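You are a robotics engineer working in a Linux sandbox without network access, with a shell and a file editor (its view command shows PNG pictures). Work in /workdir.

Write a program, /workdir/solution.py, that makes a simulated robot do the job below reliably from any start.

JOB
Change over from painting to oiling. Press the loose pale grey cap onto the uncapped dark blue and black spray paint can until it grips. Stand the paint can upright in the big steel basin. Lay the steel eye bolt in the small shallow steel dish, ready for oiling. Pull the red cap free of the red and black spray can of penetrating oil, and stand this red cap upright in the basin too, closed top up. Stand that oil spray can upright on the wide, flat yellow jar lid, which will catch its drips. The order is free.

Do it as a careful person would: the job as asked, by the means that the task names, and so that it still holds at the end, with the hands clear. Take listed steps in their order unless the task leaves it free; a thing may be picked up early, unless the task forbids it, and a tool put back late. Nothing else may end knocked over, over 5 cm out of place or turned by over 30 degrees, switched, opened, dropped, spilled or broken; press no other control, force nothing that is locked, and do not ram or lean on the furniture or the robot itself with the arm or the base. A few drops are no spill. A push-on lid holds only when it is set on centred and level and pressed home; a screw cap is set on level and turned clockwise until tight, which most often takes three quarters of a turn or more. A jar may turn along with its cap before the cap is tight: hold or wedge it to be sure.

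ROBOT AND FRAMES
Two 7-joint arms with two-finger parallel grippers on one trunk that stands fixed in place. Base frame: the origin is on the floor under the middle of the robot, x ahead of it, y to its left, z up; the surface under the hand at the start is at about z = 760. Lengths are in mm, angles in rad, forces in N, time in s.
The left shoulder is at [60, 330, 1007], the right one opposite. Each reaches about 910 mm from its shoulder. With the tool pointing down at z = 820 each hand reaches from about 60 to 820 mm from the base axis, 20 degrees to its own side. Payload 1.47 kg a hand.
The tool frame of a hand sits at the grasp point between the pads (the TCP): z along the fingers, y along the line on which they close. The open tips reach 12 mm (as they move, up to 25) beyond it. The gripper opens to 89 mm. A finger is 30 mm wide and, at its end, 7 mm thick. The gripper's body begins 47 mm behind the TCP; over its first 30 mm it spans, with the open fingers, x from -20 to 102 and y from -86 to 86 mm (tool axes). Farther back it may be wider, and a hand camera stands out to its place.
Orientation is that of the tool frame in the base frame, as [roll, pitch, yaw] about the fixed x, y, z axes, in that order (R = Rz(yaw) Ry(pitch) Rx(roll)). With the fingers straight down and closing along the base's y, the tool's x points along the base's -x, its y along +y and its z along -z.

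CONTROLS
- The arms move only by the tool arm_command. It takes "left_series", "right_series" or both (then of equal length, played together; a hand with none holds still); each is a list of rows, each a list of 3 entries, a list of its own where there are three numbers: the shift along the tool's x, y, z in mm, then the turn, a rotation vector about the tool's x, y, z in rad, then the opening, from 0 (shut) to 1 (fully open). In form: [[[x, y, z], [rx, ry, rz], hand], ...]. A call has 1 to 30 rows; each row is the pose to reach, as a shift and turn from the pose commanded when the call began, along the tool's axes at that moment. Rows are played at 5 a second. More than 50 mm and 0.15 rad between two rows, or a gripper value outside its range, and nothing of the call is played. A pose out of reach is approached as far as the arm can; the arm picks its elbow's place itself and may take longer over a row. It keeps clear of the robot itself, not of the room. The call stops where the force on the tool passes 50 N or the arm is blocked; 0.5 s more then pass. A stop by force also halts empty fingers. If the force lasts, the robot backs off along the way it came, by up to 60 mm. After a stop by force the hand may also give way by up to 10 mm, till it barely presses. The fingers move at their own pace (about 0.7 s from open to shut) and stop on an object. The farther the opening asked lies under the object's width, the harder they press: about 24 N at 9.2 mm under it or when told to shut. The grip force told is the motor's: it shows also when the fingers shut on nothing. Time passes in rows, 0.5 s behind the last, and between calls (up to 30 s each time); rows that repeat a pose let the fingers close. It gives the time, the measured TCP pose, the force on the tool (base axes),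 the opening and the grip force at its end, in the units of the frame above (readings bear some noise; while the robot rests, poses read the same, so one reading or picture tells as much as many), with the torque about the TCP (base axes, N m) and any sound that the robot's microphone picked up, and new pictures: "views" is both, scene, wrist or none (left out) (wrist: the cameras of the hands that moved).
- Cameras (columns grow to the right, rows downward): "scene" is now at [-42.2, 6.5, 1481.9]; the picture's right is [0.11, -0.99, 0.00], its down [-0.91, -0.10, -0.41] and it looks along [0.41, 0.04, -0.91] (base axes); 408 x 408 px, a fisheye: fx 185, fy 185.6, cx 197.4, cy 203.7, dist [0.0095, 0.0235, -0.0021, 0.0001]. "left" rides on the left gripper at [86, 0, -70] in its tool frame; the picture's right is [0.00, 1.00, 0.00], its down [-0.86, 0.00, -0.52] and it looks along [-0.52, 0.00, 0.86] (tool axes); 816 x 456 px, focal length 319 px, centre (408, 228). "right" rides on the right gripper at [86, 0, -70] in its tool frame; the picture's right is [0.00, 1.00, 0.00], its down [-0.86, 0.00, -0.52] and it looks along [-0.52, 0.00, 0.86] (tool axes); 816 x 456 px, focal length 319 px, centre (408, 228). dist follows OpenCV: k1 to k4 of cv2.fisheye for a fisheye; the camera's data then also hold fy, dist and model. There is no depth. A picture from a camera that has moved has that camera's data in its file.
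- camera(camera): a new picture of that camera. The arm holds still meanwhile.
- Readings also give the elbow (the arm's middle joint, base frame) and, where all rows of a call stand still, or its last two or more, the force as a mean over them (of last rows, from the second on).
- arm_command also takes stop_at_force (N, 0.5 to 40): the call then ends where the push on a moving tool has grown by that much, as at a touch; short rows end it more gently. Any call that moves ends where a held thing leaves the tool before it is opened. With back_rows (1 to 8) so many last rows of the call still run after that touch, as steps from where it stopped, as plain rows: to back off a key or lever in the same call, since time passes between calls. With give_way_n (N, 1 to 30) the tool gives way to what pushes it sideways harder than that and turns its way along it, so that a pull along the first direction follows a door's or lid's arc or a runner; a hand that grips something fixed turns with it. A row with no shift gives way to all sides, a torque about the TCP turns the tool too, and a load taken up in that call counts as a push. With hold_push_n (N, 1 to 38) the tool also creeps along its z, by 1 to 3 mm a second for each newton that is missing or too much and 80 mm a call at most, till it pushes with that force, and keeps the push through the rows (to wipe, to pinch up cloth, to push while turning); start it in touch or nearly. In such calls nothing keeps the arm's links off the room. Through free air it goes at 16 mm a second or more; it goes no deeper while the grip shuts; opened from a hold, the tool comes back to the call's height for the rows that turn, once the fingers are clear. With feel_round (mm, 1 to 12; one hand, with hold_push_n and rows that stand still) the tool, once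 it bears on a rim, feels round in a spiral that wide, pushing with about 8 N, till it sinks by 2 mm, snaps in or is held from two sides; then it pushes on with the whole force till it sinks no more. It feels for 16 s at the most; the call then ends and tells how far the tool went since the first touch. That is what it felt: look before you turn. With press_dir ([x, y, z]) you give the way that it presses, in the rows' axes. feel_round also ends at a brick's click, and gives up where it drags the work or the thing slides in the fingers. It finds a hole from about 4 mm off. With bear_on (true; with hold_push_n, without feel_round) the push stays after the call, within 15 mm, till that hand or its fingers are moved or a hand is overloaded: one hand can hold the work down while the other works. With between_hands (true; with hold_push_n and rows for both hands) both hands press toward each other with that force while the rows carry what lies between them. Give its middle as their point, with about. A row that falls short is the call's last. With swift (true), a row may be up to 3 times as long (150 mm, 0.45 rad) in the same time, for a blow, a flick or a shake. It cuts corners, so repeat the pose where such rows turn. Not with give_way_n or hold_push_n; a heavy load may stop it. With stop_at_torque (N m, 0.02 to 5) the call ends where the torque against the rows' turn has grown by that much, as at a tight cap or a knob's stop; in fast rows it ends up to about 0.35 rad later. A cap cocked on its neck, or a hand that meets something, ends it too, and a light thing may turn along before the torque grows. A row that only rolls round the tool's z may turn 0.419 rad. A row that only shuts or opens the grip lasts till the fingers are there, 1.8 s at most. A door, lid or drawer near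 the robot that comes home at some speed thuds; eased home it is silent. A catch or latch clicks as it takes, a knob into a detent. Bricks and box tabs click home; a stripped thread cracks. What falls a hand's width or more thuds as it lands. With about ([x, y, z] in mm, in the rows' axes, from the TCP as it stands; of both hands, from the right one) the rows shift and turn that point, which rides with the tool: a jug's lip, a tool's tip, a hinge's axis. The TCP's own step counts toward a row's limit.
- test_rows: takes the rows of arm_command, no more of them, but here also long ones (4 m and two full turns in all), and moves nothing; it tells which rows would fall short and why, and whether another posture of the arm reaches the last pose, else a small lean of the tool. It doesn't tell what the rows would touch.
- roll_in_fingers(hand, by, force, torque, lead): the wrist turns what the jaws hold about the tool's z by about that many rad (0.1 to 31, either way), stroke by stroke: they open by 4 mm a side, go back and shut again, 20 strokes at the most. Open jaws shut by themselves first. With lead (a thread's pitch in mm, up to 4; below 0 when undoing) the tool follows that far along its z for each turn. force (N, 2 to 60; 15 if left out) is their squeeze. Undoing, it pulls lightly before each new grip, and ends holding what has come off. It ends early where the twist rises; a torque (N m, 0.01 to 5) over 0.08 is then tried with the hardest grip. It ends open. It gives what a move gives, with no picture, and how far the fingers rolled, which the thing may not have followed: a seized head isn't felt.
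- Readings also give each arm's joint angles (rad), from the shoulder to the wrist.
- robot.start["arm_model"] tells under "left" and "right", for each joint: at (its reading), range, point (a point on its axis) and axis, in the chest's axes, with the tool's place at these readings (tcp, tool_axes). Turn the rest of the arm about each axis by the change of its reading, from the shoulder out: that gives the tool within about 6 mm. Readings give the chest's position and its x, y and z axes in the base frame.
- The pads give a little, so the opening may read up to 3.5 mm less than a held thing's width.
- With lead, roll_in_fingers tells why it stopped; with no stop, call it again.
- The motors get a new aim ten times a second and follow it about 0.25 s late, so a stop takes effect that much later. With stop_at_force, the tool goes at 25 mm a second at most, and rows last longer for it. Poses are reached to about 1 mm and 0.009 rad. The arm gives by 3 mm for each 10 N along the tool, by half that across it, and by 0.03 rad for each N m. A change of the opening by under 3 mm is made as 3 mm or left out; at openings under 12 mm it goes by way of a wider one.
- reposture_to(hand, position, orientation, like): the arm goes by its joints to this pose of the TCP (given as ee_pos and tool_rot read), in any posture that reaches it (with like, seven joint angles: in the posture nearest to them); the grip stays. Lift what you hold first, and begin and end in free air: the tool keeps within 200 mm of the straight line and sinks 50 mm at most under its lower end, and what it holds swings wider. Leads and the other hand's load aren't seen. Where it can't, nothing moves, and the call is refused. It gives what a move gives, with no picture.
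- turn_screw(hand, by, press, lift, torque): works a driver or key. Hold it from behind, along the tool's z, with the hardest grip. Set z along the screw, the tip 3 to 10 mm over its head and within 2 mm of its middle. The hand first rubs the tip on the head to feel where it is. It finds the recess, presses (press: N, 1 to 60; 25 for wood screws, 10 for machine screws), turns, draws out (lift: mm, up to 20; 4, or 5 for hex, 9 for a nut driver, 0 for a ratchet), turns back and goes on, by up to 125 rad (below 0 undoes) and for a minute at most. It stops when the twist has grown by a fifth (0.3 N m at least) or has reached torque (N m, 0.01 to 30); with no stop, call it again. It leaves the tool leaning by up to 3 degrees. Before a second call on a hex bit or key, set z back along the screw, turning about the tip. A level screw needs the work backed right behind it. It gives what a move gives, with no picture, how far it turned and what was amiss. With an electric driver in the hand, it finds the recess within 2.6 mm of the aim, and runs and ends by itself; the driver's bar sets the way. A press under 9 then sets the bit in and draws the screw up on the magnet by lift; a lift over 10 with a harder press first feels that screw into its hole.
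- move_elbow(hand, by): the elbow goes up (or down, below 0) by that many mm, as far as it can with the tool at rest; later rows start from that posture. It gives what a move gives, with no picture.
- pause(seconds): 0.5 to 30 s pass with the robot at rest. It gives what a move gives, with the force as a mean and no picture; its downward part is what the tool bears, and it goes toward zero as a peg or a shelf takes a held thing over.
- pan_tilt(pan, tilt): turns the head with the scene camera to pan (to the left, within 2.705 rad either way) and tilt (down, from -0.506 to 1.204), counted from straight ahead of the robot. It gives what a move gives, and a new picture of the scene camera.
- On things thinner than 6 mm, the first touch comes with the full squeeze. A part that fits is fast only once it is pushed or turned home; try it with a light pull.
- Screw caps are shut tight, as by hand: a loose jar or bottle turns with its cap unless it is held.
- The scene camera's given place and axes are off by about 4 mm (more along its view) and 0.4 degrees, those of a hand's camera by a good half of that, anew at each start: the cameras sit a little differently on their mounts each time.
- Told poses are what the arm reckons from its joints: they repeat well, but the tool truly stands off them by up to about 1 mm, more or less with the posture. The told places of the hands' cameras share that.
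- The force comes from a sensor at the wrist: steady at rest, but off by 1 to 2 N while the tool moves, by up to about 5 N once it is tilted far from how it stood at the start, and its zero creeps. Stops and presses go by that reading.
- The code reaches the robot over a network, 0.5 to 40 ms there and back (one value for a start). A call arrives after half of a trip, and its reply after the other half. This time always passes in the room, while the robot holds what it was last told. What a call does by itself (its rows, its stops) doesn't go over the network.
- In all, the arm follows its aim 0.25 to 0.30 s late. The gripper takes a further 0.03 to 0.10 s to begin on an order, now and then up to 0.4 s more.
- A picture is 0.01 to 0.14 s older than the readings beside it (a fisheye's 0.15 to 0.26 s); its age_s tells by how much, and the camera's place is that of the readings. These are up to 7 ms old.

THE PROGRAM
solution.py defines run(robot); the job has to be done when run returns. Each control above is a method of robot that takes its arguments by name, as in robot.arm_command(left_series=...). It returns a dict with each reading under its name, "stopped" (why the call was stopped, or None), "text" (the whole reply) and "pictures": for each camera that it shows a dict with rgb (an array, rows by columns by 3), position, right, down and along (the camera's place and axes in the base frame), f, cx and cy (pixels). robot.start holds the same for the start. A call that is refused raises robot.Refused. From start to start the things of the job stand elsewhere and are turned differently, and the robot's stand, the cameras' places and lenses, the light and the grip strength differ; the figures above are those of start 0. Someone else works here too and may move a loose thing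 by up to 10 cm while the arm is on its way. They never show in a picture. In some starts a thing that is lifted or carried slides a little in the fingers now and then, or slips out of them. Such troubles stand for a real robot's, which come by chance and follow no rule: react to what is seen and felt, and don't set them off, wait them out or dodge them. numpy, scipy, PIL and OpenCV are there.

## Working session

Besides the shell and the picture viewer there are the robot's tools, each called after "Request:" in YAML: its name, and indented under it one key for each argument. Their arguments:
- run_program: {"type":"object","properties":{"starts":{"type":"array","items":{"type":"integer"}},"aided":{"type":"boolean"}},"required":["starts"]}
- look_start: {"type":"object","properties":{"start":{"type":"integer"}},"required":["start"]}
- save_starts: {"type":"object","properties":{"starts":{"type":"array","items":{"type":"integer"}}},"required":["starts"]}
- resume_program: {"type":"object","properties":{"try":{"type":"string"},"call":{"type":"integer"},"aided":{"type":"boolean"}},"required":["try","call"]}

Start 0 reads:
time_s: 0.0
left_ee_pos: [345.6, 185.3, 1143.4]
left_tool_rot: [3.141, 0.0, -3.138]
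left_contact_force: [0.0, 0.0, 0.0]
left_ft_torque: [0.0, 0.0, 0.0]
left_finger_gap: 88.7
left_grip_force: 0.1
left_joint angles: [1.187, -0.583, -0.468, 1.988, -0.253, 1.682, -2.379]
left_elbow: [36.0, 452.1, 1277.1]
right_ee_pos: [371.8, -123.9, 1146.4]
right_tool_rot: [-3.141, 0.0, 3.14]
right_contact_force: [0.0, 0.0, 0.0]
right_ft_torque: [0.0, 0.0, 0.0]
right_finger_gap: 88.7
right_grip_force: 0.0
right_joint angles: [0.972, -0.335, -0.3, 1.847, -0.098, 1.616, -2.459]
right_elbow: [44.9, -379.1, 1300.0]
chest position: [-0.2, -0.2, 1006.9]
chest axes: [[1.0, -0.0002, 0.0], [0.0002, 1.0, 0.0], [0.0, 0.0, 1.0]]
head pan, tilt: [0.108, 1.15]
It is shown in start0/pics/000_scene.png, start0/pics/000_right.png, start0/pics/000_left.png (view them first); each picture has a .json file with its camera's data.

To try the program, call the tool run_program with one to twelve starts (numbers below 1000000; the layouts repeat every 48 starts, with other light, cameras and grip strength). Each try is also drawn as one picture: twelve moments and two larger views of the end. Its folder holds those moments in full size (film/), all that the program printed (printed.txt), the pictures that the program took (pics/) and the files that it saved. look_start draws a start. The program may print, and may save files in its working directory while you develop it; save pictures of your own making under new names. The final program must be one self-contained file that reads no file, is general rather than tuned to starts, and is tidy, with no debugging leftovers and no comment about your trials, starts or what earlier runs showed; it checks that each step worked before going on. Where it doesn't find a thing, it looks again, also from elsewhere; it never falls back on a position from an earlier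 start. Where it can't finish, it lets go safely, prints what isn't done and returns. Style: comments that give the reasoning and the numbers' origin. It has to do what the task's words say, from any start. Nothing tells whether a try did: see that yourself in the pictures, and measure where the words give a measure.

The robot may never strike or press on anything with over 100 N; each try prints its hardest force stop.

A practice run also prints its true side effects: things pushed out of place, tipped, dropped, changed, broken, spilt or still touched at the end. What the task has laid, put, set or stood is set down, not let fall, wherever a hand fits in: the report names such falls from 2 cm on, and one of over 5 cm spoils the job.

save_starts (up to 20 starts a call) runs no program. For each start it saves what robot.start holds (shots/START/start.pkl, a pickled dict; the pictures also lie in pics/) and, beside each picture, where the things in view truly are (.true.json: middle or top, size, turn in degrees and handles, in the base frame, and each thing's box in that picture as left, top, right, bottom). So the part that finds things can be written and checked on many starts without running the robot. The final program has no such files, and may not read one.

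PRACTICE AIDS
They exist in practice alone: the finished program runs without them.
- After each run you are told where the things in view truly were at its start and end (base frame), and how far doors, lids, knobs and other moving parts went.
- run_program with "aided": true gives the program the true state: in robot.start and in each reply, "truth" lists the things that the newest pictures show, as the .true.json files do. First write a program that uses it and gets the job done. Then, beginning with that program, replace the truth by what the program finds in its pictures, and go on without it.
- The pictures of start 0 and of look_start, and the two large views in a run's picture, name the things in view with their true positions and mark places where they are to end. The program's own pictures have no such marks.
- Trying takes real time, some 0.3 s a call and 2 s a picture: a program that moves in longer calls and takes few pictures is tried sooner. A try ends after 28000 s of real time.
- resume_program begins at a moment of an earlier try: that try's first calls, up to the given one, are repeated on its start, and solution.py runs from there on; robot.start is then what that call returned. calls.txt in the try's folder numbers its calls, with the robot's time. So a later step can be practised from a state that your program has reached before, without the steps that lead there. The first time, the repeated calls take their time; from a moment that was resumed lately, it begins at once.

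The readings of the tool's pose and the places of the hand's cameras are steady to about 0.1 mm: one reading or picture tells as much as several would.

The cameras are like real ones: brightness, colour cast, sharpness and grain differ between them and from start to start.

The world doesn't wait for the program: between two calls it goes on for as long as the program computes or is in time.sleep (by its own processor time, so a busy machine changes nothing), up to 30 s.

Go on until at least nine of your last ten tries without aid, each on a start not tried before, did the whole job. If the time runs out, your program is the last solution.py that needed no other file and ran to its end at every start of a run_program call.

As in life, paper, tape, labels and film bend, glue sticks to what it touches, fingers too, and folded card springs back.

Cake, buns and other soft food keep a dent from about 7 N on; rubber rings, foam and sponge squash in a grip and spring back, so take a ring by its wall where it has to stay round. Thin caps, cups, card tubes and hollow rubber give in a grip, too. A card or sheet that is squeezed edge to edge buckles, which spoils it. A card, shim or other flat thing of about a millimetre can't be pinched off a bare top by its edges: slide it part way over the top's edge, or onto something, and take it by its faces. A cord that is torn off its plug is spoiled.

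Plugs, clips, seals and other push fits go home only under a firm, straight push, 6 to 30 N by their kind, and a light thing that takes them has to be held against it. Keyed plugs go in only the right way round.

```bash
cd /workdir; ls -laR . | head -50; cat start0/pics/*.json; nproc; python3 -V; python3 -c "import cv2, scipy, numpy; print(cv2.__version__, scipy.__version__, numpy.__version__)"; pip list 2>/dev/null
```

```text
.:
total 16
drwxr-xr-x  4 agent agent 4096 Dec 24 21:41 .
drwxr-xr-x 22 root  root  4096 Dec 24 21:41 ..
drwxr-xr-x  2 agent agent 4096 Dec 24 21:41 pics
drwxr-xr-x  3 agent agent 4096 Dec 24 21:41 start0

./pics:
total 8
drwxr-xr-x 2 agent agent 4096 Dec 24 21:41 .
drwxr-xr-x 4 agent agent 4096 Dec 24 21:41 ..

./start0:
total 12
drwxr-xr-x 3 agent agent 4096 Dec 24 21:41 .
drwxr-xr-x 4 agent agent 4096 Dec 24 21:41 ..
drwxr-xr-x 2 agent agent 4096 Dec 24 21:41 pics

./start0/pics:
total 1656
drwxr-xr-x 2 agent agent   4096 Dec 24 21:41 .
drwxr-xr-x 3 agent agent   4096 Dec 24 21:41 ..
-rw-r--r-- 1 agent agent    192 Jan  1  1970 000_left.json
-rw-r--r-- 1 agent agent 743523 Jan  1  1970 000_left.png
-rw-r--r-- 1 agent agent    193 Jan  1  1970 000_right.json
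-rw-r--r-- 1 agent agent 669827 Jan  1  1970 000_right.png
-rw-r--r-- 1 agent agent    269 Jan  1  1970 000_scene.json
-rw-r--r-- 1 agent agent 256416 Jan  1  1970 000_scene.png
{"position": [259.1, 185.3, 1214.3], "right": [-0.0041, 1.0, 0.0027], "down": [0.8557, 0.002, 0.5175], "along": [0.5175, 0.0045, -0.8557], "f": 319.0, "cx": 408.0, "cy": 228.0, "age_s": 0.051}{"position": [284.6, -124.1, 1216.7], "right": [0.0001, 1.0, 0.002], "down": [0.8553, -0.0012, 0.5181], "along": [0.5181, 0.0016, -0.8553], "f": 319.0, "cx": 408.0, "cy": 228.0, "age_s": 0.043}{"position": [-42.2, 6.5, 1481.9], "right": [0.1081, -0.9941, 0.0], "down": [-0.9073, -0.0987, -0.4088], "along": [0.4064, 0.0442, -0.9126], "f": 185.0, "cx": 197.4, "cy": 203.7, "fy": 185.6, "dist": [0.0095, 0.0235, -0.0021, 0.0001], "model": "fisheye", "age_s": 0.23}2
Python 3.13.15
4.12.0 1.16.1 2.3.5
```

View /workdir/start0/pics/000_scene.png

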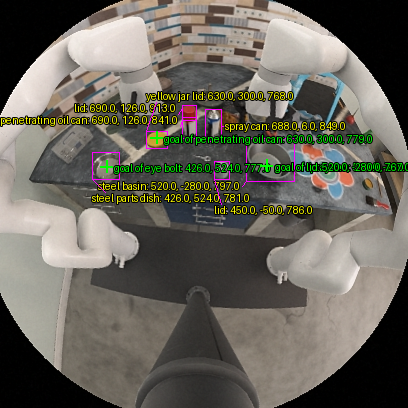

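View /workdir/start0/pics/000_right.png

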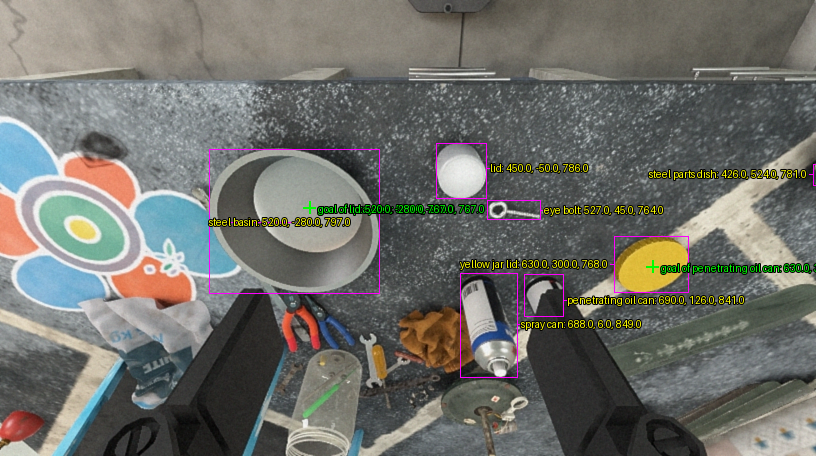

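View /workdir/start0/pics/000_left.png

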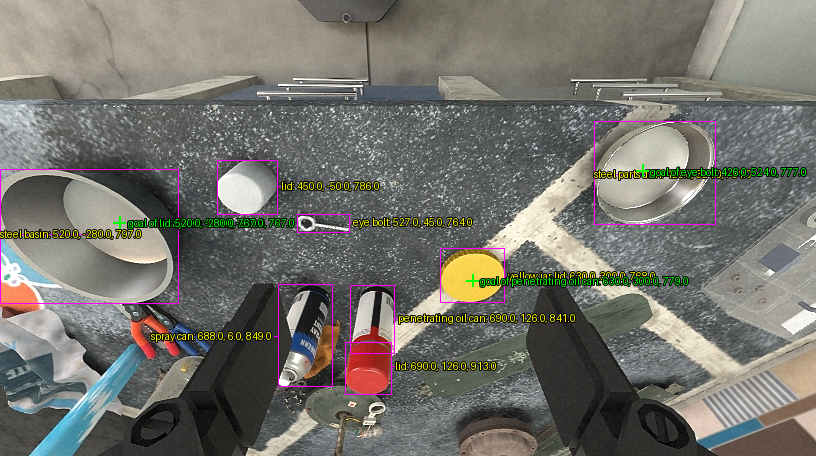

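Request:
save_starts:
  starts: [0,1,2,3,4,5,6,7,8,9,10,11,12,13,14,15,16,17,18,19]

```text
shots/0: start.pkl, pics/000_scene.true.json, pics/000_right.true.json, pics/000_left.true.json
shots/1: start.pkl, pics/000_scene.true.json, pics/000_right.true.json, pics/000_left.true.json
shots/2: start.pkl, pics/000_scene.true.json, pics/000_right.true.json, pics/000_left.true.json
shots/3: start.pkl, pics/000_scene.true.json, pics/000_right.true.json, pics/000_left.true.json
shots/4: start.pkl, pics/000_scene.true.json, pics/000_right.true.json, pics/000_left.true.json
shots/5: start.pkl, pics/000_scene.true.json, pics/000_right.true.json, pics/000_left.true.json
shots/6: start.pkl, pics/000_scene.true.json, pics/000_right.true.json, pics/000_left.true.json
shots/7: start.pkl, pics/000_scene.true.json, pics/000_right.true.json, pics/000_left.true.json
shots/8: start.pkl, pics/000_scene.true.json, pics/000_right.true.json, pics/000_left.true.json
shots/9: start.pkl, pics/000_scene.true.json, pics/000_right.true.json, pics/000_left.true.json
shots/10: start.pkl, pics/000_scene.true.json, pics/000_right.true.json, pics/000_left.true.json
shots/11: start.pkl, pics/000_scene.true.json, pics/000_right.true.json, pics/000_left.true.json
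shots/12: start.pkl, pics/000_scene.true.json, pics/000_right.true.json, pics/000_left.true.json
shots/13: start.pkl, pics/000_scene.true.json, pics/000_right.true.json, pics/000_left.true.json
shots/14: start.pkl, pics/000_scene.true.json, pics/000_right.true.json, pics/000_left.true.json
shots/15: start.pkl, pics/000_scene.true.json, pics/000_right.true.json, pics/000_left.true.json
shots/16: start.pkl, pics/000_scene.true.json, pics/000_right.true.json, pics/000_left.true.json
shots/17: start.pkl, pics/000_scene.true.json, pics/000_right.true.json, pics/000_left.true.json
shots/18: start.pkl, pics/000_scene.true.json, pics/000_right.true.json, pics/000_left.true.json
shots/19: start.pkl, pics/000_scene.true.json, pics/000_right.true.json, pics/000_left.true.json
```

```bash
cd /workdir; ls -la shots/0 shots/0/pics; cat shots/0/pics/000_left.true.json; echo; cat shots/0/pics/000_scene.true.json; python3 -c "
import pickle
d=pickle.load(open('shots/0/start.pkl','rb'))
for k,v in d.items():
    if k=='pictures':
        for c,p in v.items(): print(c,{a:(b.shape if a=='rgb' else b) for a,b in p.items()})
    else: print(k,v)
"
```

```text
shots/0:
total 2688
drwxr-xr-x  3 agent agent    4096 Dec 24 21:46 .
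drwxr-xr-x 22 agent agent    4096 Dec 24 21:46 ..
drwxr-xr-x  2 agent agent    4096 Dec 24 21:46 pics
-rw-r--r--  1 agent agent 2736797 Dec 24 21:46 start.pkl

shots/0/pics:
total 1644
drwxr-xr-x 2 agent agent   4096 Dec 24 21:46 .
drwxr-xr-x 3 agent agent   4096 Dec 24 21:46 ..
-rw-r--r-- 1 agent agent    192 Jan  1  1970 000_left.json
-rw-r--r-- 1 agent agent 716549 Jan  1  1970 000_left.png
-rw-r--r-- 1 agent agent   1382 Jan  1  1970 000_left.true.json
-rw-r--r-- 1 agent agent    193 Jan  1  1970 000_right.json
-rw-r--r-- 1 agent agent 674583 Jan  1  1970 000_right.png
-rw-r--r-- 1 agent agent   1355 Jan  1  1970 000_right.true.json
-rw-r--r-- 1 agent agent    269 Jan  1  1970 000_scene.json
-rw-r--r-- 1 agent agent 254171 Jan  1  1970 000_scene.png
-rw-r--r-- 1 agent agent   1354 Jan  1  1970 000_scene.true.json
{"time_s": 0.0, "things": [{"name": "spray can", "centre": [688.0, 6.0, 849.0], "size": [66.0, 66.0, 179.0], "yaw": -165.0, "tilt": 0, "foot_top_z": [760.0, 939.0], "box": [278, 284, 332, 386]}, {"name": "steel basin", "centre": [520.0, -280.0, 797.0], "size": [232.0, 226.0, 75.0], "yaw": -90.0, "tilt": 0, "foot_top_z": [760.0, 835.0], "box": [0, 169, 178, 303]}, {"name": "eye bolt", "centre": [527.0, 45.0, 764.0], "size": [85.0, 32.0, 8.0], "yaw": 80.0, "tilt": 0, "foot_top_z": [760.0, 768.0], "box": [297, 214, 349, 232]}, {"name": "steel parts dish", "centre": [426.0, 524.0, 781.0], "size": [150.0, 146.0, 42.0], "yaw": 21.0, "tilt": 0, "foot_top_z": [760.0, 802.0], "box": [594, 121, 715, 224]}, {"name": "penetrating oil can", "centre": [690.0, 126.0, 841.0], "size": [66.0, 66.0, 162.0], "yaw": 79.0, "tilt": 0, "foot_top_z": [760.0, 921.0], "box": [350, 285, 394, 353]}, {"name": "lid", "centre": [690.0, 126.0, 913.0], "size": [66.0, 66.0, 46.0], "yaw": 79.0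, "tilt": 0, "foot_top_z": [890.0, 936.0], "box": [345, 342, 391, 394]}, {"name": "yellow jar lid", "centre": [630.0, 300.0, 768.0], "size": [112.0, 111.0, 16.0], "yaw": -90.0, "tilt": 0, "foot_top_z": [760.0, 776.0], "box": [440, 248, 504, 302]}, {"name": "lid", "centre": [450.0, -50.0, 786.0], "size": [66.0, 66.0, 51.0], "yaw": -90.0, "tilt": 0, "foot_top_z": [760.0, 811.0], "box": [217, 160, 277, 214]}]}
{"time_s": 0.0, "things": [{"name": "spray can", "centre": [688.0, 6.0, 849.0], "size": [66.0, 66.0, 179.0], "yaw": -165.0, "tilt": 0, "foot_top_z": [760.0, 939.0], "box": [205, 109, 221, 141]}, {"name": "steel basin", "centre": [520.0, -280.0, 797.0], "size": [232.0, 226.0, 75.0], "yaw": -90.0, "tilt": 0, "foot_top_z": [760.0, 835.0], "box": [246, 138, 294, 181]}, {"name": "eye bolt", "centre": [527.0, 45.0, 764.0], "size": [85.0, 32.0, 8.0], "yaw": 80.0, "tilt": 0, "foot_top_z": [760.0, 768.0]}, {"name": "steel parts dish", "centre": [426.0, 524.0, 781.0], "size": [150.0, 146.0, 42.0], "yaw": 21.0, "tilt": 0, "foot_top_z": [760.0, 802.0], "box": [92, 152, 119, 179]}, {"name": "penetrating oil can", "centre": [690.0, 126.0, 841.0], "size": [66.0, 66.0, 162.0], "yaw": 79.0, "tilt": 0, "foot_top_z": [760.0, 921.0], "box": [182, 117, 196, 138]}, {"name": "lid", "centre": [690.0, 126.0, 913.0], "size": [66.0, 66.0, 46.0], "yaw": 79.0, "tilt": 0, "foot_top_z": [890.0, 936.0], "box": [182, 105, 196, 120]}, {"name": "yellow jar lid", "centre": [630.0, 300.0, 768.0], "size": [112.0, 111.0, 16.0], "yaw": -90.0, "tilt": 0, "foot_top_z": [760.0, 776.0], "box": [146, 131, 167, 148]}, {"name": "lid", "centre": [450.0, -50.0, 786.0], "size": [66.0, 66.0, 51.0], "yaw": -90.0, "tilt": 0, "foot_top_z": [760.0, 811.0], "box": [214, 161, 229, 179]}]}stopped None
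text time_s: 0.0
left_ee_pos: [345.6, 185.3, 1143.4]
left_tool_rot: [3.141, 0.0, -3.138]
left_contact_force: [0.0, 0.0, 0.0]
left_ft_torque: [0.0, 0.0, 0.0]
left_finger_gap: 88.7
left_grip_force: 0.1
left_joint angles: [1.187, -0.583, -0.468, 1.988, -0.253, 1.682, -2.379]
left_elbow: [36.0, 452.1, 1277.1]
right_ee_pos: [371.8, -123.9, 1146.4]
right_tool_rot: [-3.141, 0.0, 3.14]
right_contact_force: [0.0, 0.0, 0.0]
right_ft_torque: [0.0, 0.0, 0.0]
right_finger_gap: 88.7
right_grip_force: 0.0
right_joint angles: [0.972, -0.335, -0.3, 1.847, -0.098, 1.616, -2.459]
right_elbow: [44.9, -379.1, 1300.0]
chest position: [-0.2, -0.2, 1006.9]
chest axes: [[1.0, -0.0002, 0.0], [0.0002, 1.0, 0.0], [0.0, 0.0, 1.0]]
head pan, tilt: [0.108, 1.15]
time_s 0.0
left_ee_pos [345.6, 185.3, 1143.4]
left_tool_rot [3.141, 0.0, -3.138]
left_contact_force [0.0, 0.0, 0.0]
left_ft_torque [0.0, 0.0, 0.0]
left_finger_gap 88.7
left_grip_force 0.1
left_joint angles [1.187, -0.583, -0.468, 1.988, -0.253, 1.682, -2.379]
left_elbow [36.0, 452.1, 1277.1]
right_ee_pos [371.8, -123.9, 1146.4]
right_tool_rot [-3.141, 0.0, 3.14]
right_contact_force [0.0, 0.0, 0.0]
right_ft_torque [0.0, 0.0, 0.0]
right_finger_gap 88.7
right_grip_force 0.0
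right_joint angles [0.972, -0.335, -0.3, 1.847, -0.098, 1.616, -2.459]
right_elbow [44.9, -379.1, 1300.0]
chest position [-0.2, -0.2, 1006.9]
chest axes [[1.0, -0.0002, 0.0], [0.0002, 1.0, 0.0], [0.0, 0.0, 1.0]]
head pan, tilt [0.108, 1.15]
scene {'position': array([ -42.2,    6.5, 1481.9]), 'right': array([ 0.1081, -0.9941,  0.    ]), 'down': array([-0.9073, -0.0987, -0.4088]), 'along': array([ 0.4064,  0.0442, -0.9126]), 'f': 185.0, 'cx': 197.4, 'cy': 203.7, 'fy': 185.6, 'dist': array([ 0.0095,  0.0235, -0.0021,  0.0001]), 'model': 'fisheye', 'age_s': 0.23, 'rgb': (408, 408, 3)}
right {'position': array([ 284.6, -124.1, 1216.7]), 'right': array([1.e-04, 1.e+00, 2.e-03]), 'down': array([ 0.8553, -0.0012,  0.5181]), 'along': array([ 0.5181,  0.0016, -0.8553]), 'f': 319.0, 'cx': 408.0, 'cy': 228.0, 'age_s': 0.043, 'rgb': (456, 816, 3)}
left {'position': array([ 259.1,  185.3, 1214.3]), 'right': array([-0.0041,  1.    ,  0.0027]), 'down': array([0.8557, 0.002 , 0.5175]), 'along': array([ 0.5175,  0.0045, -0.8557]), 'f': 319.0, 'cx': 408.0, 'cy': 228.0, 'age_s': 0.051, 'rgb': (456, 816, 3)}
arm_model {'left': {'at': [1.1863, -0.58242, -0.46722, 1.98741, -0.25237, 1.68285, -2.37923], 'range': [[-3.05433, 3.05433], [-2.02458, 2.05949], [-3.05433, 3.05433], [-0.05236, 3.15905], [-3.05433, 3.05433], [-1.65806, 3.10669], [-3.05433, 3.05433]], 'point': [[60.0, 330.0, 0.0], [60.0, 330.0, 0.0], [-0.5, 479.4, 244.7], [36.1, 452.0, 270.5], [290.3, 237.5, 383.2], [290.3, 237.5, 383.2], [345.5, 185.3, 286.1]], 'axis': [[0.0, 0.0, -1.0], [0.927, 0.3751, 0.0], [0.2064, -0.5099, -0.8351], [0.6865, 0.6836, -0.2478], [-0.7211, 0.6839, -0.1113], [0.6881, 0.7256, 0.0005], [0.0001, -0.0007, 1.0]], 'slides': [False, False, False, False, False, False, False], 'tcp': [345.5, 185.4, 136.3], 'tool_axes':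 [[-1.0, -0.0035, 0.0001], [-0.0035, 1.0, 0.0007], [-0.0001, 0.0007, -1.0]]}, 'right': {'at': [0.97145, -0.33563, -0.30055, 1.84621, -0.09774, 1.61617, -2.45865], 'range': [[-3.05433, 3.05433], [-2.02458, 2.05949], [-3.05433, 3.05433], [-0.05236, 3.15905], [-3.05433, 3.05433], [-1.65806, 3.10669], [-3.05433, 3.05433]], 'point': [[60.0, -330.0, 0.0], [60.0, -330.0, 0.0], [5.6, -409.7, 276.7], [45.1, -379.4, 293.2], [312.7, -171.8, 386.0], [312.7, -171.8, 386.0], [371.7, -123.8, 289.0]], 'axis': [[0.0, 0.0, 1.0], [-0.8257, 0.5641, 0.0], [-0.1858, -0.272, 0.9442], [-0.6309, 0.7697, 0.0975], [0.7754, 0.6298, 0.0459], [-0.6304, 0.7762, 0.0], [0.0004, 0.0003, -1.0]], 'slides': [False, False, False, False, False, False, False], 'tcp': [371.8, -123.8, 139.2], 'tool_axes': [[-1.0, 0.0007, -0.0004], [0.0007, 1.0, 0.0003], [0.0004, 0.0003, -1.0]]}}
```

Request:
save_starts:
  starts: [20,21,22,23,24,25,26,27,28,29,30,31,32,33,34,35,36,37,38,39]

```text
shots/20: start.pkl, pics/000_scene.true.json, pics/000_right.true.json, pics/000_left.true.json
shots/21: start.pkl, pics/000_scene.true.json, pics/000_right.true.json, pics/000_left.true.json
shots/22: start.pkl, pics/000_scene.true.json, pics/000_right.true.json, pics/000_left.true.json
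shots/23: start.pkl, pics/000_scene.true.json, pics/000_right.true.json, pics/000_left.true.json
shots/24: start.pkl, pics/000_scene.true.json, pics/000_right.true.json, pics/000_left.true.json
shots/25: start.pkl, pics/000_scene.true.json, pics/000_right.true.json, pics/000_left.true.json
shots/26: start.pkl, pics/000_scene.true.json, pics/000_right.true.json, pics/000_left.true.json
shots/27: start.pkl, pics/000_scene.true.json, pics/000_right.true.json, pics/000_left.true.json
shots/28: start.pkl, pics/000_scene.true.json, pics/000_right.true.json, pics/000_left.true.json
shots/29: start.pkl, pics/000_scene.true.json, pics/000_right.true.json, pics/000_left.true.json
shots/30: start.pkl, pics/000_scene.true.json, pics/000_right.true.json, pics/000_left.true.json
shots/31: start.pkl, pics/000_scene.true.json, pics/000_right.true.json, pics/000_left.true.json
shots/32: start.pkl, pics/000_scene.true.json, pics/000_right.true.json, pics/000_left.true.json
shots/33: start.pkl, pics/000_scene.true.json, pics/000_right.true.json, pics/000_left.true.json
shots/34: start.pkl, pics/000_scene.true.json, pics/000_right.true.json, pics/000_left.true.json
shots/35: start.pkl, pics/000_scene.true.json, pics/000_right.true.json, pics/000_left.true.json
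shots/36: start.pkl, pics/000_scene.true.json, pics/000_right.true.json, pics/000_left.true.json
shots/37: start.pkl, pics/000_scene.true.json, pics/000_right.true.json, pics/000_left.true.json
shots/38: start.pkl, pics/000_scene.true.json, pics/000_right.true.json, pics/000_left.true.json
shots/39: start.pkl, pics/000_scene.true.json, pics/000_right.true.json, pics/000_left.true.json
```

```bash
cd /workdir; mkdir -p dev; cat > dev/tr.py <<'E'
import json,pickle,glob,os,numpy as np
def truth(s):
    out={}
    for c in ('scene','left','right'):
        for t in json.load(open(f'/workdir/shots/{s}/pics/000_{c}.true.json'))['things']:
            n=t['name']
            if n=='lid': n='grey' if t['foot_top_z'][1]-t['foot_top_z'][0]>0 and t['foot_top_z'][0]<min(u['foot_top_z'][0] for u in json.load(open(f'/workdir/shots/{s}/pics/000_{c}.true.json'))['things'])+30 else 'red'
            out.setdefault(n,t)
    return out
def start(s): return pickle.load(open(f'/workdir/shots/{s}/start.pkl','rb'))
E
python3 -c "
import sys; sys.path.insert(0,'dev')
from tr import *
for s in range(20):
    T=truth(s); d=start(s)
    print(s, d['left_ee_pos'], d['right_ee_pos'], d['chest position'], d['head pan, tilt'])
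    for n,t in sorted(T.items()): print('    ',n,t['centre'],t['size'],t['yaw'],t['tilt'],t['foot_top_z'])
"
```

```text
0 [345.6, 185.3, 1143.4] [371.8, -123.9, 1146.4] [-0.2, -0.2, 1006.9] [0.108, 1.15]
     eye bolt [527.0, 45.0, 764.0] [85.0, 32.0, 8.0] 80.0 0 [760.0, 768.0]
     grey [450.0, -50.0, 786.0] [66.0, 66.0, 51.0] -90.0 0 [760.0, 811.0]
     penetrating oil can [690.0, 126.0, 841.0] [66.0, 66.0, 162.0] 79.0 0 [760.0, 921.0]
     red [690.0, 126.0, 913.0] [66.0, 66.0, 46.0] 79.0 0 [890.0, 936.0]
     spray can [688.0, 6.0, 849.0] [66.0, 66.0, 179.0] -165.0 0 [760.0, 939.0]
     steel basin [520.0, -280.0, 797.0] [232.0, 226.0, 75.0] -90.0 0 [760.0, 835.0]
     steel parts dish [426.0, 524.0, 781.0] [150.0, 146.0, 42.0] 21.0 0 [760.0, 802.0]
     yellow jar lid [630.0, 300.0, 768.0] [112.0, 111.0, 16.0] -90.0 0 [760.0, 776.0]
1 [349.1, 178.0, 1105.0] [459.5, -208.2, 1085.0] [-0.2, -0.1, 1007.0] [0.021, 0.492]
     eye bolt [533.0, 160.0, 764.0] [85.0, 32.0, 8.0] 169.0 0 [760.0, 768.0]
     grey [450.0, -50.0, 786.0] [66.0, 66.0, 51.0] -90.0 0 [760.0, 811.0]
     penetrating oil can [630.0, 65.0, 841.0] [66.0, 66.0, 162.0] -121.0 0 [760.0, 921.0]
     pry bar [658.0, -388.0, 767.0] [365.0, 21.0, 14.0] -162.0 0 [760.0, 774.0]
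     red [630.0, 65.0, 913.0] [66.0, 66.0, 46.0] -121.0 0 [890.0, 936.0]
     spray can [674.0, -56.0, 849.0] [66.0, 66.0, 179.0] -114.0 0 [760.0, 939.0]
     steel basin [520.0, -280.0, 797.0] [232.0, 226.0, 75.0] -90.0 0 [760.0, 835.0]
     steel parts dish [468.0, 502.0, 781.0] [150.0, 146.0, 42.0] -143.0 0 [760.0, 802.0]
     yellow jar lid [630.0, 300.0, 768.0] [112.0, 111.0, 16.0] -90.0 0 [760.0, 776.0]
2 [390.6, 248.0, 1118.3] [375.9, -109.8, 1092.2] [-0.0, 0.0, 1007.1] [-0.147, 0.951]
     eye bolt [484.0, 108.0, 764.0] [85.0, 32.0, 8.0] -155.0 0 [760.0, 768.0]
     grey [500.0, 0.0, 786.0] [66.0, 66.0, 51.0] -90.0 0 [760.0, 811.0]
     penetrating oil can [716.0, 97.0, 841.0] [66.0, 66.0, 162.0] -113.0 0 [760.0, 921.0]
     red [716.0, 97.0, 913.0] [66.0, 66.0, 46.0] -113.0 0 [890.0, 936.0]
     spray can [683.0, -12.0, 849.0] [66.0, 66.0, 179.0] -43.0 0 [760.0, 939.0]
     steel basin [570.0, -230.0, 797.0] [232.0, 226.0, 75.0] -90.0 0 [760.0, 835.0]
     steel parts dish [508.0, 377.0, 781.0] [150.0, 146.0, 42.0] -124.0 0 [760.0, 802.0]
     yellow jar lid [680.0, 350.0, 768.0] [112.0, 111.0, 16.0] -90.0 0 [760.0, 776.0]
3 [365.5, 139.3, 1131.6] [368.3, -133.4, 1154.1] [0.0, -0.1, 1007.0] [-0.023, 0.616]
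     eye bolt [599.0, 66.0, 764.0] [85.0, 32.0, 8.0] 128.0 0 [760.0, 768.0]
     grey [550.0, -50.0, 786.0] [66.0, 66.0, 51.0] -90.0 0 [760.0, 811.0]
     penetrating oil can [703.0, 57.0, 841.0] [66.0, 66.0, 162.0] 96.0 0 [760.0, 921.0]
     red [703.0, 57.0, 913.0] [66.0, 66.0, 46.0] 96.0 0 [890.0, 936.0]
     spray can [712.0, -92.0, 849.0] [66.0, 66.0, 179.0] -150.0 0 [760.0, 939.0]
     steel basin [620.0, -280.0, 797.0] [232.0, 226.0, 75.0] -90.0 0 [760.0, 835.0]
     steel parts dish [550.0, 346.0, 781.0] [150.0, 146.0, 42.0] 57.0 0 [760.0, 802.0]
     yellow jar lid [730.0, 300.0, 768.0] [112.0, 111.0, 16.0] -90.0 0 [760.0, 776.0]
4 [344.3, 187.2, 1155.6] [360.7, -153.6, 1157.2] [-0.1, 0.1, 1007.0] [0.34, 0.901]
     eye bolt [484.0, 205.0, 764.0] [85.0, 32.0, 8.0] -96.0 0 [760.0, 768.0]
     grey [500.0, -50.0, 786.0] [66.0, 66.0, 51.0] -90.0 0 [760.0, 811.0]
     penetrating oil can [688.0, 8.0, 841.0] [66.0, 66.0, 162.0] -144.0 0 [760.0, 921.0]
     red [688.0, 8.0, 913.0] [66.0, 66.0, 46.0] -144.0 0 [890.0, 936.0]
     spray can [827.0, 92.0, 849.0] [66.0, 66.0, 179.0] -1.0 0 [760.0, 939.0]
     steel basin [570.0, -280.0, 797.0] [232.0, 226.0, 75.0] -90.0 0 [760.0, 835.0]
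     steel parts dish [539.0, 508.0, 781.0] [150.0, 146.0, 42.0] 15.0 0 [760.0, 802.0]
     yellow jar lid [680.0, 300.0, 768.0] [112.0, 111.0, 16.0] -90.0 0 [760.0, 776.0]
5 [365.7, 139.9, 1107.5] [359.8, -154.8, 1113.1] [-0.2, -0.2, 1007.0] [-0.316, 1.127]
     eye bolt [517.0, 184.0, 764.0] [85.0, 32.0, 8.0] 175.0 0 [760.0, 768.0]
     grey [500.0, -50.0, 786.0] [66.0, 66.0, 51.0] -90.0 0 [760.0, 811.0]
     penetrating oil can [679.0, 64.0, 841.0] [66.0, 66.0, 162.0] -112.0 0 [760.0, 921.0]
     red [679.0, 64.0, 913.0] [66.0, 66.0, 46.0] -112.0 0 [890.0, 936.0]
     spray can [665.0, -98.0, 849.0] [66.0, 66.0, 179.0] 149.0 0 [760.0, 939.0]
     steel basin [570.0, -280.0, 797.0] [232.0, 226.0, 75.0] -90.0 0 [760.0, 835.0]
     steel parts dish [481.0, 375.0, 781.0] [150.0, 146.0, 42.0] 133.0 0 [760.0, 802.0]
     yellow jar lid [680.0, 300.0, 768.0] [112.0, 111.0, 16.0] -90.0 0 [760.0, 776.0]
6 [349.1, 177.5, 1100.4] [374.4, -113.1, 1154.9] [0.1, 0.0, 1007.1] [0.145, 0.728]
     eye bolt [534.0, 214.0, 764.0] [85.0, 32.0, 8.0] -6.0 0 [760.0, 768.0]
     grey [550.0, -50.0, 786.0] [66.0, 66.0, 51.0] -90.0 0 [760.0, 811.0]
     penetrating oil can [749.0, 119.0, 841.0] [66.0, 66.0, 162.0] 74.0 0 [760.0, 921.0]
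     red [749.0, 119.0, 913.0] [66.0, 66.0, 46.0] 74.0 0 [890.0, 936.0]
     spray can [674.0, 20.0, 849.0] [66.0, 66.0, 179.0] 105.0 0 [760.0, 939.0]
     steel basin [620.0, -280.0, 797.0] [232.0, 226.0, 75.0] -90.0 0 [760.0, 835.0]
     steel parts dish [548.0, 357.0, 781.0] [150.0, 146.0, 42.0] 57.0 0 [760.0, 802.0]
     yellow jar lid [730.0, 300.0, 768.0] [112.0, 111.0, 16.0] -90.0 0 [760.0, 776.0]
7 [361.6, 149.5, 1174.3] [445.1, -246.2, 1098.2] [-0.1, 0.1, 1007.1] [-0.099, 0.777]
     eye bolt [513.0, 119.0, 764.0] [85.0, 32.0, 8.0] 101.0 0 [760.0, 768.0]
     grey [550.0, -100.0, 786.0] [66.0, 66.0, 51.0] -90.0 0 [760.0, 811.0]
     penetrating oil can [750.0, 57.0, 841.0] [66.0, 66.0, 162.0] 30.0 0 [760.0, 921.0]
     red [750.0, 57.0, 913.0] [66.0, 66.0, 46.0] 30.0 0 [890.0, 936.0]
     spray can [789.0, -145.0, 849.0] [66.0, 66.0, 179.0] -100.0 0 [760.0, 939.0]
     steel basin [620.0, -330.0, 797.0] [232.0, 226.0, 75.0] -90.0 0 [760.0, 835.0]
     steel parts dish [519.0, 352.0, 781.0] [150.0, 146.0, 42.0] -113.0 0 [760.0, 802.0]
     yellow jar lid [730.0, 250.0, 768.0] [112.0, 111.0, 16.0] -90.0 0 [760.0, 776.0]
8 [360.1, 153.5, 1173.4] [424.1, -186.1, 1080.5] [0.1, -0.0, 1007.1] [0.29, 1.141]
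     eye bolt [611.0, 39.0, 764.0] [85.0, 32.0, 8.0] 179.0 0 [760.0, 768.0]
     grey [500.0, -50.0, 786.0] [66.0, 66.0, 51.0] -90.0 0 [760.0, 811.0]
     penetrating oil can [755.0, 124.0, 841.0] [66.0, 66.0, 162.0] 7.0 0 [760.0, 921.0]
     red [755.0, 124.0, 913.0] [66.0, 66.0, 46.0] 7.0 0 [890.0, 936.0]
     spray can [708.0, -111.0, 849.0] [66.0, 66.0, 179.0] 12.0 0 [760.0, 939.0]
     steel basin [570.0, -280.0, 797.0] [232.0, 226.0, 75.0] -90.0 0 [760.0, 835.0]
     steel parts dish [551.0, 542.0, 781.0] [150.0, 146.0, 42.0] 95.0 0 [760.0, 802.0]
     yellow jar lid [680.0, 300.0, 768.0] [112.0, 111.0, 16.0] -90.0 0 [760.0, 776.0]
9 [381.7, 87.5, 1174.4] [363.9, -144.3, 1158.5] [0.1, -0.1, 1006.9] [-0.435, 1.025]
     eye bolt [587.0, 11.0, 764.0] [85.0, 32.0, 8.0] 122.0 0 [760.0, 768.0]
     grey [500.0, -100.0, 786.0] [66.0, 66.0, 51.0] -90.0 0 [760.0, 811.0]
     penetrating oil can [737.0, 5.0, 841.0] [66.0, 66.0, 162.0] 178.0 0 [760.0, 921.0]
     red [737.0, 5.0, 913.0] [66.0, 66.0, 46.0] 178.0 0 [890.0, 936.0]
     spray can [623.0, -112.0, 849.0] [66.0, 66.0, 179.0] -2.0 0 [760.0, 939.0]
     steel basin [570.0, -330.0, 797.0] [232.0, 226.0, 75.0] -90.0 0 [760.0, 835.0]
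     steel parts dish [500.0, 195.0, 781.0] [150.0, 146.0, 42.0] 166.0 0 [760.0, 802.0]
     yellow jar lid [680.0, 250.0, 768.0] [112.0, 111.0, 16.0] -90.0 0 [760.0, 776.0]
10 [347.1, 182.4, 1160.4] [381.2, -88.7, 1145.4] [0.0, -0.1, 1007.1] [-0.031, 1.103]
     eye bolt [413.0, 339.0, 764.0] [85.0, 32.0, 8.0] 79.0 0 [760.0, 768.0]
     grey [500.0, -50.0, 786.0] [66.0, 66.0, 51.0] -90.0 0 [760.0, 811.0]
     penetrating oil can [700.0, 114.0, 841.0] [66.0, 66.0, 162.0] -99.0 0 [760.0, 921.0]
     red [700.0, 114.0, 913.0] [66.0, 66.0, 46.0] -99.0 0 [890.0, 936.0]
     spray can [682.0, -40.0, 849.0] [66.0, 66.0, 179.0] 82.0 0 [760.0, 939.0]
     steel basin [570.0, -280.0, 797.0] [232.0, 226.0, 75.0] -90.0 0 [760.0, 835.0]
     steel parts dish [573.0, 466.0, 781.0] [150.0, 146.0, 42.0] -171.0 0 [760.0, 802.0]
     yellow jar lid [680.0, 300.0, 768.0] [112.0, 111.0, 16.0] -90.0 0 [760.0, 776.0]
11 [342.5, 189.6, 1158.2] [431.3, -166.6, 1075.9] [-0.1, 0.1, 1007.0] [0.335, 0.511]
     eye bolt [590.0, 253.0, 764.0] [85.0, 32.0, 8.0] 21.0 0 [760.0, 768.0]
     grey [550.0, 0.0, 786.0] [66.0, 66.0, 51.0] -90.0 0 [760.0, 811.0]
     penetrating oil can [732.0, 103.0, 841.0] [66.0, 66.0, 162.0] 15.0 0 [760.0, 921.0]
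     red [732.0, 103.0, 913.0] [66.0, 66.0, 46.0] 15.0 0 [890.0, 936.0]
     spray can [766.0, -59.0, 849.0] [66.0, 66.0, 179.0] 96.0 0 [760.0, 939.0]
     steel basin [620.0, -230.0, 797.0] [232.0, 226.0, 75.0] -90.0 0 [760.0, 835.0]
     steel parts dish [500.0, 583.0, 781.0] [150.0, 146.0, 42.0] -99.0 0 [760.0, 802.0]
     yellow jar lid [730.0, 350.0, 768.0] [112.0, 111.0, 16.0] -90.0 0 [760.0, 776.0]
12 [407.2, 220.3, 1101.3] [374.5, -115.0, 1162.8] [0.1, 0.0, 1007.1] [-0.066, 1.07]
     eye bolt [512.0, 62.0, 764.0] [85.0, 32.0, 8.0] 46.0 0 [760.0, 768.0]
     grey [450.0, -50.0, 786.0] [66.0, 66.0, 51.0] -90.0 0 [760.0, 811.0]
     penetrating oil can [635.0, 109.0, 841.0] [66.0, 66.0, 162.0] -171.0 0 [760.0, 921.0]
     red [635.0, 109.0, 913.0] [66.0, 66.0, 46.0] -171.0 0 [890.0, 936.0]
     spray can [665.0, -9.0, 849.0] [66.0, 66.0, 179.0] -15.0 0 [760.0, 939.0]
     steel basin [520.0, -280.0, 797.0] [232.0, 226.0, 75.0] -90.0 0 [760.0, 835.0]
     steel parts dish [412.0, 333.0, 781.0] [150.0, 146.0, 42.0] -61.0 0 [760.0, 802.0]
     yellow jar lid [630.0, 300.0, 768.0] [112.0, 111.0, 16.0] -90.0 0 [760.0, 776.0]
13 [332.8, 206.3, 1174.8] [367.7, -135.5, 1120.9] [-0.1, -0.1, 1007.1] [-0.01, 0.52]
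     eye bolt [424.0, 220.0, 764.0] [85.0, 32.0, 8.0] -55.0 0 [760.0, 768.0]
     grey [500.0, -50.0, 786.0] [66.0, 66.0, 51.0] -90.0 0 [760.0, 811.0]
     penetrating oil can [704.0, 120.0, 841.0] [66.0, 66.0, 162.0] -131.0 0 [760.0, 921.0]
     red [704.0, 120.0, 913.0] [66.0, 66.0, 46.0] -131.0 0 [890.0, 936.0]
     spray can [676.0, 27.0, 849.0] [66.0, 66.0, 179.0] 92.0 0 [760.0, 939.0]
     steel basin [570.0, -280.0, 797.0] [232.0, 226.0, 75.0] -90.0 0 [760.0, 835.0]
     steel parts dish [523.0, 379.0, 781.0] [150.0, 146.0, 42.0] 89.0 0 [760.0, 802.0]
     yellow jar lid [680.0, 300.0, 768.0] [112.0, 111.0, 16.0] -90.0 0 [760.0, 776.0]
14 [359.7, 155.0, 1095.4] [361.5, -150.7, 1114.6] [0.0, -0.3, 1006.8] [-0.197, 1.133]
     eye bolt [430.0, 150.0, 764.0] [85.0, 32.0, 8.0] 5.0 0 [760.0, 768.0]
     grey [500.0, -100.0, 786.0] [66.0, 66.0, 51.0] -90.0 0 [760.0, 811.0]
     penetrating oil can [694.0, 8.0, 841.0] [66.0, 66.0, 162.0] 41.0 0 [760.0, 921.0]
     red [694.0, 8.0, 913.0] [66.0, 66.0, 46.0] 41.0 0 [890.0, 936.0]
     spray can [515.0, -14.0, 849.0] [66.0, 66.0, 179.0] 100.0 0 [760.0, 939.0]
     steel basin [570.0, -330.0, 797.0] [232.0, 226.0, 75.0] -90.0 0 [760.0, 835.0]
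     steel parts dish [521.0, 488.0, 781.0] [150.0, 146.0, 42.0] 46.0 0 [760.0, 802.0]
     yellow jar lid [680.0, 250.0, 768.0] [112.0, 111.0, 16.0] -90.0 0 [760.0, 776.0]
15 [337.5, 197.4, 1172.7] [452.9, -664.7, 1049.6] [0.1, 0.0, 1007.2] [0.148, 0.812]
     eye bolt [505.0, 150.0, 764.0] [85.0, 32.0, 8.0] 165.0 0 [760.0, 768.0]
     grease tin [610.0, -980.0, 776.0] [70.0, 70.0, 32.0] -90.0 0 [760.0, 792.0]
     penetrating oil can [723.0, 47.0, 841.0] [66.0, 66.0, 162.0] 51.0 0 [760.0, 921.0]
     red [723.0, 47.0, 913.0] [66.0, 66.0, 46.0] 51.0 0 [890.0, 936.0]
     spray can [741.0, -81.0, 849.0] [66.0, 66.0, 179.0] -176.0 0 [760.0, 939.0]
     steel basin [620.0, -280.0, 797.0] [232.0, 226.0, 75.0] -90.0 0 [760.0, 835.0]
     steel parts dish [635.0, 514.0, 781.0] [150.0, 146.0, 42.0] 108.0 0 [760.0, 802.0]
     yellow jar lid [730.0, 300.0, 768.0] [112.0, 111.0, 16.0] -90.0 0 [760.0, 776.0]
16 [348.3, 179.0, 1177.6] [365.8, -140.5, 1125.1] [0.0, 0.0, 1006.9] [-0.22, 0.51]
     eye bolt [457.0, 160.0, 764.0] [85.0, 32.0, 8.0] 135.0 0 [760.0, 768.0]
     grey [500.0, -50.0, 786.0] [66.0, 66.0, 51.0] -90.0 0 [760.0, 811.0]
     penetrating oil can [686.0, 31.0, 841.0] [66.0, 66.0, 162.0] -68.0 0 [760.0, 921.0]
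     red [686.0, 31.0, 913.0] [66.0, 66.0, 46.0] -68.0 0 [890.0, 936.0]
     spray can [733.0, -88.0, 849.0] [66.0, 66.0, 179.0] -95.0 0 [760.0, 939.0]
     steel basin [570.0, -280.0, 797.0] [232.0, 226.0, 75.0] -90.0 0 [760.0, 835.0]
     steel parts dish [484.0, 319.0, 781.0] [150.0, 146.0, 42.0] -12.0 0 [760.0, 802.0]
     yellow jar lid [680.0, 300.0, 768.0] [112.0, 111.0, 16.0] -90.0 0 [760.0, 776.0]
17 [360.6, 151.7, 1139.9] [361.2, -151.8, 1166.7] [-0.2, -0.0, 1006.9] [-0.024, 0.485]
     eye bolt [622.0, 105.0, 764.0] [85.0, 32.0, 8.0] 81.0 0 [760.0, 768.0]
     grey [500.0, -100.0, 786.0] [66.0, 66.0, 51.0] -90.0 0 [760.0, 811.0]
     penetrating oil can [671.0, -5.0, 841.0] [66.0, 66.0, 162.0] 68.0 0 [760.0, 921.0]
     red [671.0, -5.0, 913.0] [66.0, 66.0, 46.0] 68.0 0 [890.0, 936.0]
     spray can [652.0, -151.0, 849.0] [66.0, 66.0, 179.0] 24.0 0 [760.0, 939.0]
     steel basin [570.0, -330.0, 797.0] [232.0, 226.0, 75.0] -90.0 0 [760.0, 835.0]
     steel parts dish [483.0, 381.0, 781.0] [150.0, 146.0, 42.0] 111.0 0 [760.0, 802.0]
     yellow jar lid [680.0, 250.0, 768.0] [112.0, 111.0, 16.0] -90.0 0 [760.0, 776.0]
18 [353.5, 167.7, 1095.5] [380.9, -91.4, 1097.9] [0.0, 0.1, 1007.2] [0.164, 0.63]
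     eye bolt [563.0, 45.0, 764.0] [85.0, 32.0, 8.0] 138.0 0 [760.0, 768.0]
     grey [550.0, -50.0, 786.0] [66.0, 66.0, 51.0] -90.0 0 [760.0, 811.0]
     penetrating oil can [846.0, 135.0, 841.0] [66.0, 66.0, 162.0] 3.0 0 [760.0, 921.0]
     red [846.0, 135.0, 913.0] [66.0, 66.0, 46.0] 3.0 0 [890.0, 936.0]
     spray can [665.0, 55.0, 849.0] [66.0, 66.0, 179.0] 109.0 0 [760.0, 939.0]
     steel basin [620.0, -280.0, 797.0] [232.0, 226.0, 75.0] -90.0 0 [760.0, 835.0]
     steel parts dish [523.0, 504.0, 781.0] [150.0, 146.0, 42.0] -148.0 0 [760.0, 802.0]
     yellow jar lid [730.0, 300.0, 768.0] [112.0, 111.0, 16.0] -90.0 0 [760.0, 776.0]
19 [382.4, 260.9, 1090.6] [384.4, -72.3, 1169.9] [-0.1, 0.0, 1006.9] [-0.051, 0.572]
     eye bolt [449.0, 84.0, 764.0] [85.0, 32.0, 8.0] 170.0 0 [760.0, 768.0]
     grey [500.0, -50.0, 786.0] [66.0, 66.0, 51.0] -90.0 0 [760.0, 811.0]
     penetrating oil can [784.0, 127.0, 841.0] [66.0, 66.0, 162.0] 8.0 0 [760.0, 921.0]
     red [784.0, 127.0, 913.0] [66.0, 66.0, 46.0] 8.0 0 [890.0, 936.0]
     spray can [633.0, 99.0, 849.0] [66.0, 66.0, 179.0] -67.0 0 [760.0, 939.0]
     steel basin [570.0, -280.0, 797.0] [232.0, 226.0, 75.0] -90.0 0 [760.0, 835.0]
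     steel parts dish [454.0, 459.0, 781.0] [150.0, 146.0, 42.0] 171.0 0 [760.0, 802.0]
     yellow jar lid [680.0, 300.0, 768.0] [112.0, 111.0, 16.0] -90.0 0 [760.0, 776.0]
```

```bash
cd /workdir; cat > dev/mont.py <<'E'
import sys, cv2, numpy as np
def montage(files, cols, out, scale=1.0):
    ims=[cv2.imread(f) for f in files]
    ims=[cv2.resize(i,None,fx=scale,fy=scale,interpolation=cv2.INTER_AREA if scale<1 else cv2.INTER_CUBIC) for i in ims]
    h=max(i.shape[0] for i in ims); w=max(i.shape[1] for i in ims)
    rows=(len(ims)+cols-1)//cols
    M=np.zeros((rows*h,cols*w,3),np.uint8)
    for k,(i,f) in enumerate(zip(ims,files)):
        r,c=divmod(k,cols); M[r*h:r*h+i.shape[0],c*w:c*w+i.shape[1]]=i
        cv2.putText(M,'/'.join(f.split('/')[-3:]),(c*w+3,r*h+14),0,0.45,(0,255,255),1)
    cv2.imwrite(out,M)
if __name__=='__main__':
    montage(sys.argv[4:],int(sys.argv[2]),sys.argv[1],float(sys.argv[3]))
E
python3 dev/mont.py dev/m1.png 2 1 shots/{1,2,3,4}/pics/000_{right,left}.png
python3 dev/mont.py dev/m2.png 4 1 shots/{1,2,3,4,5,6,7,8,9,10,14,15}/pics/000_scene.png
```

```text
(no output)
```

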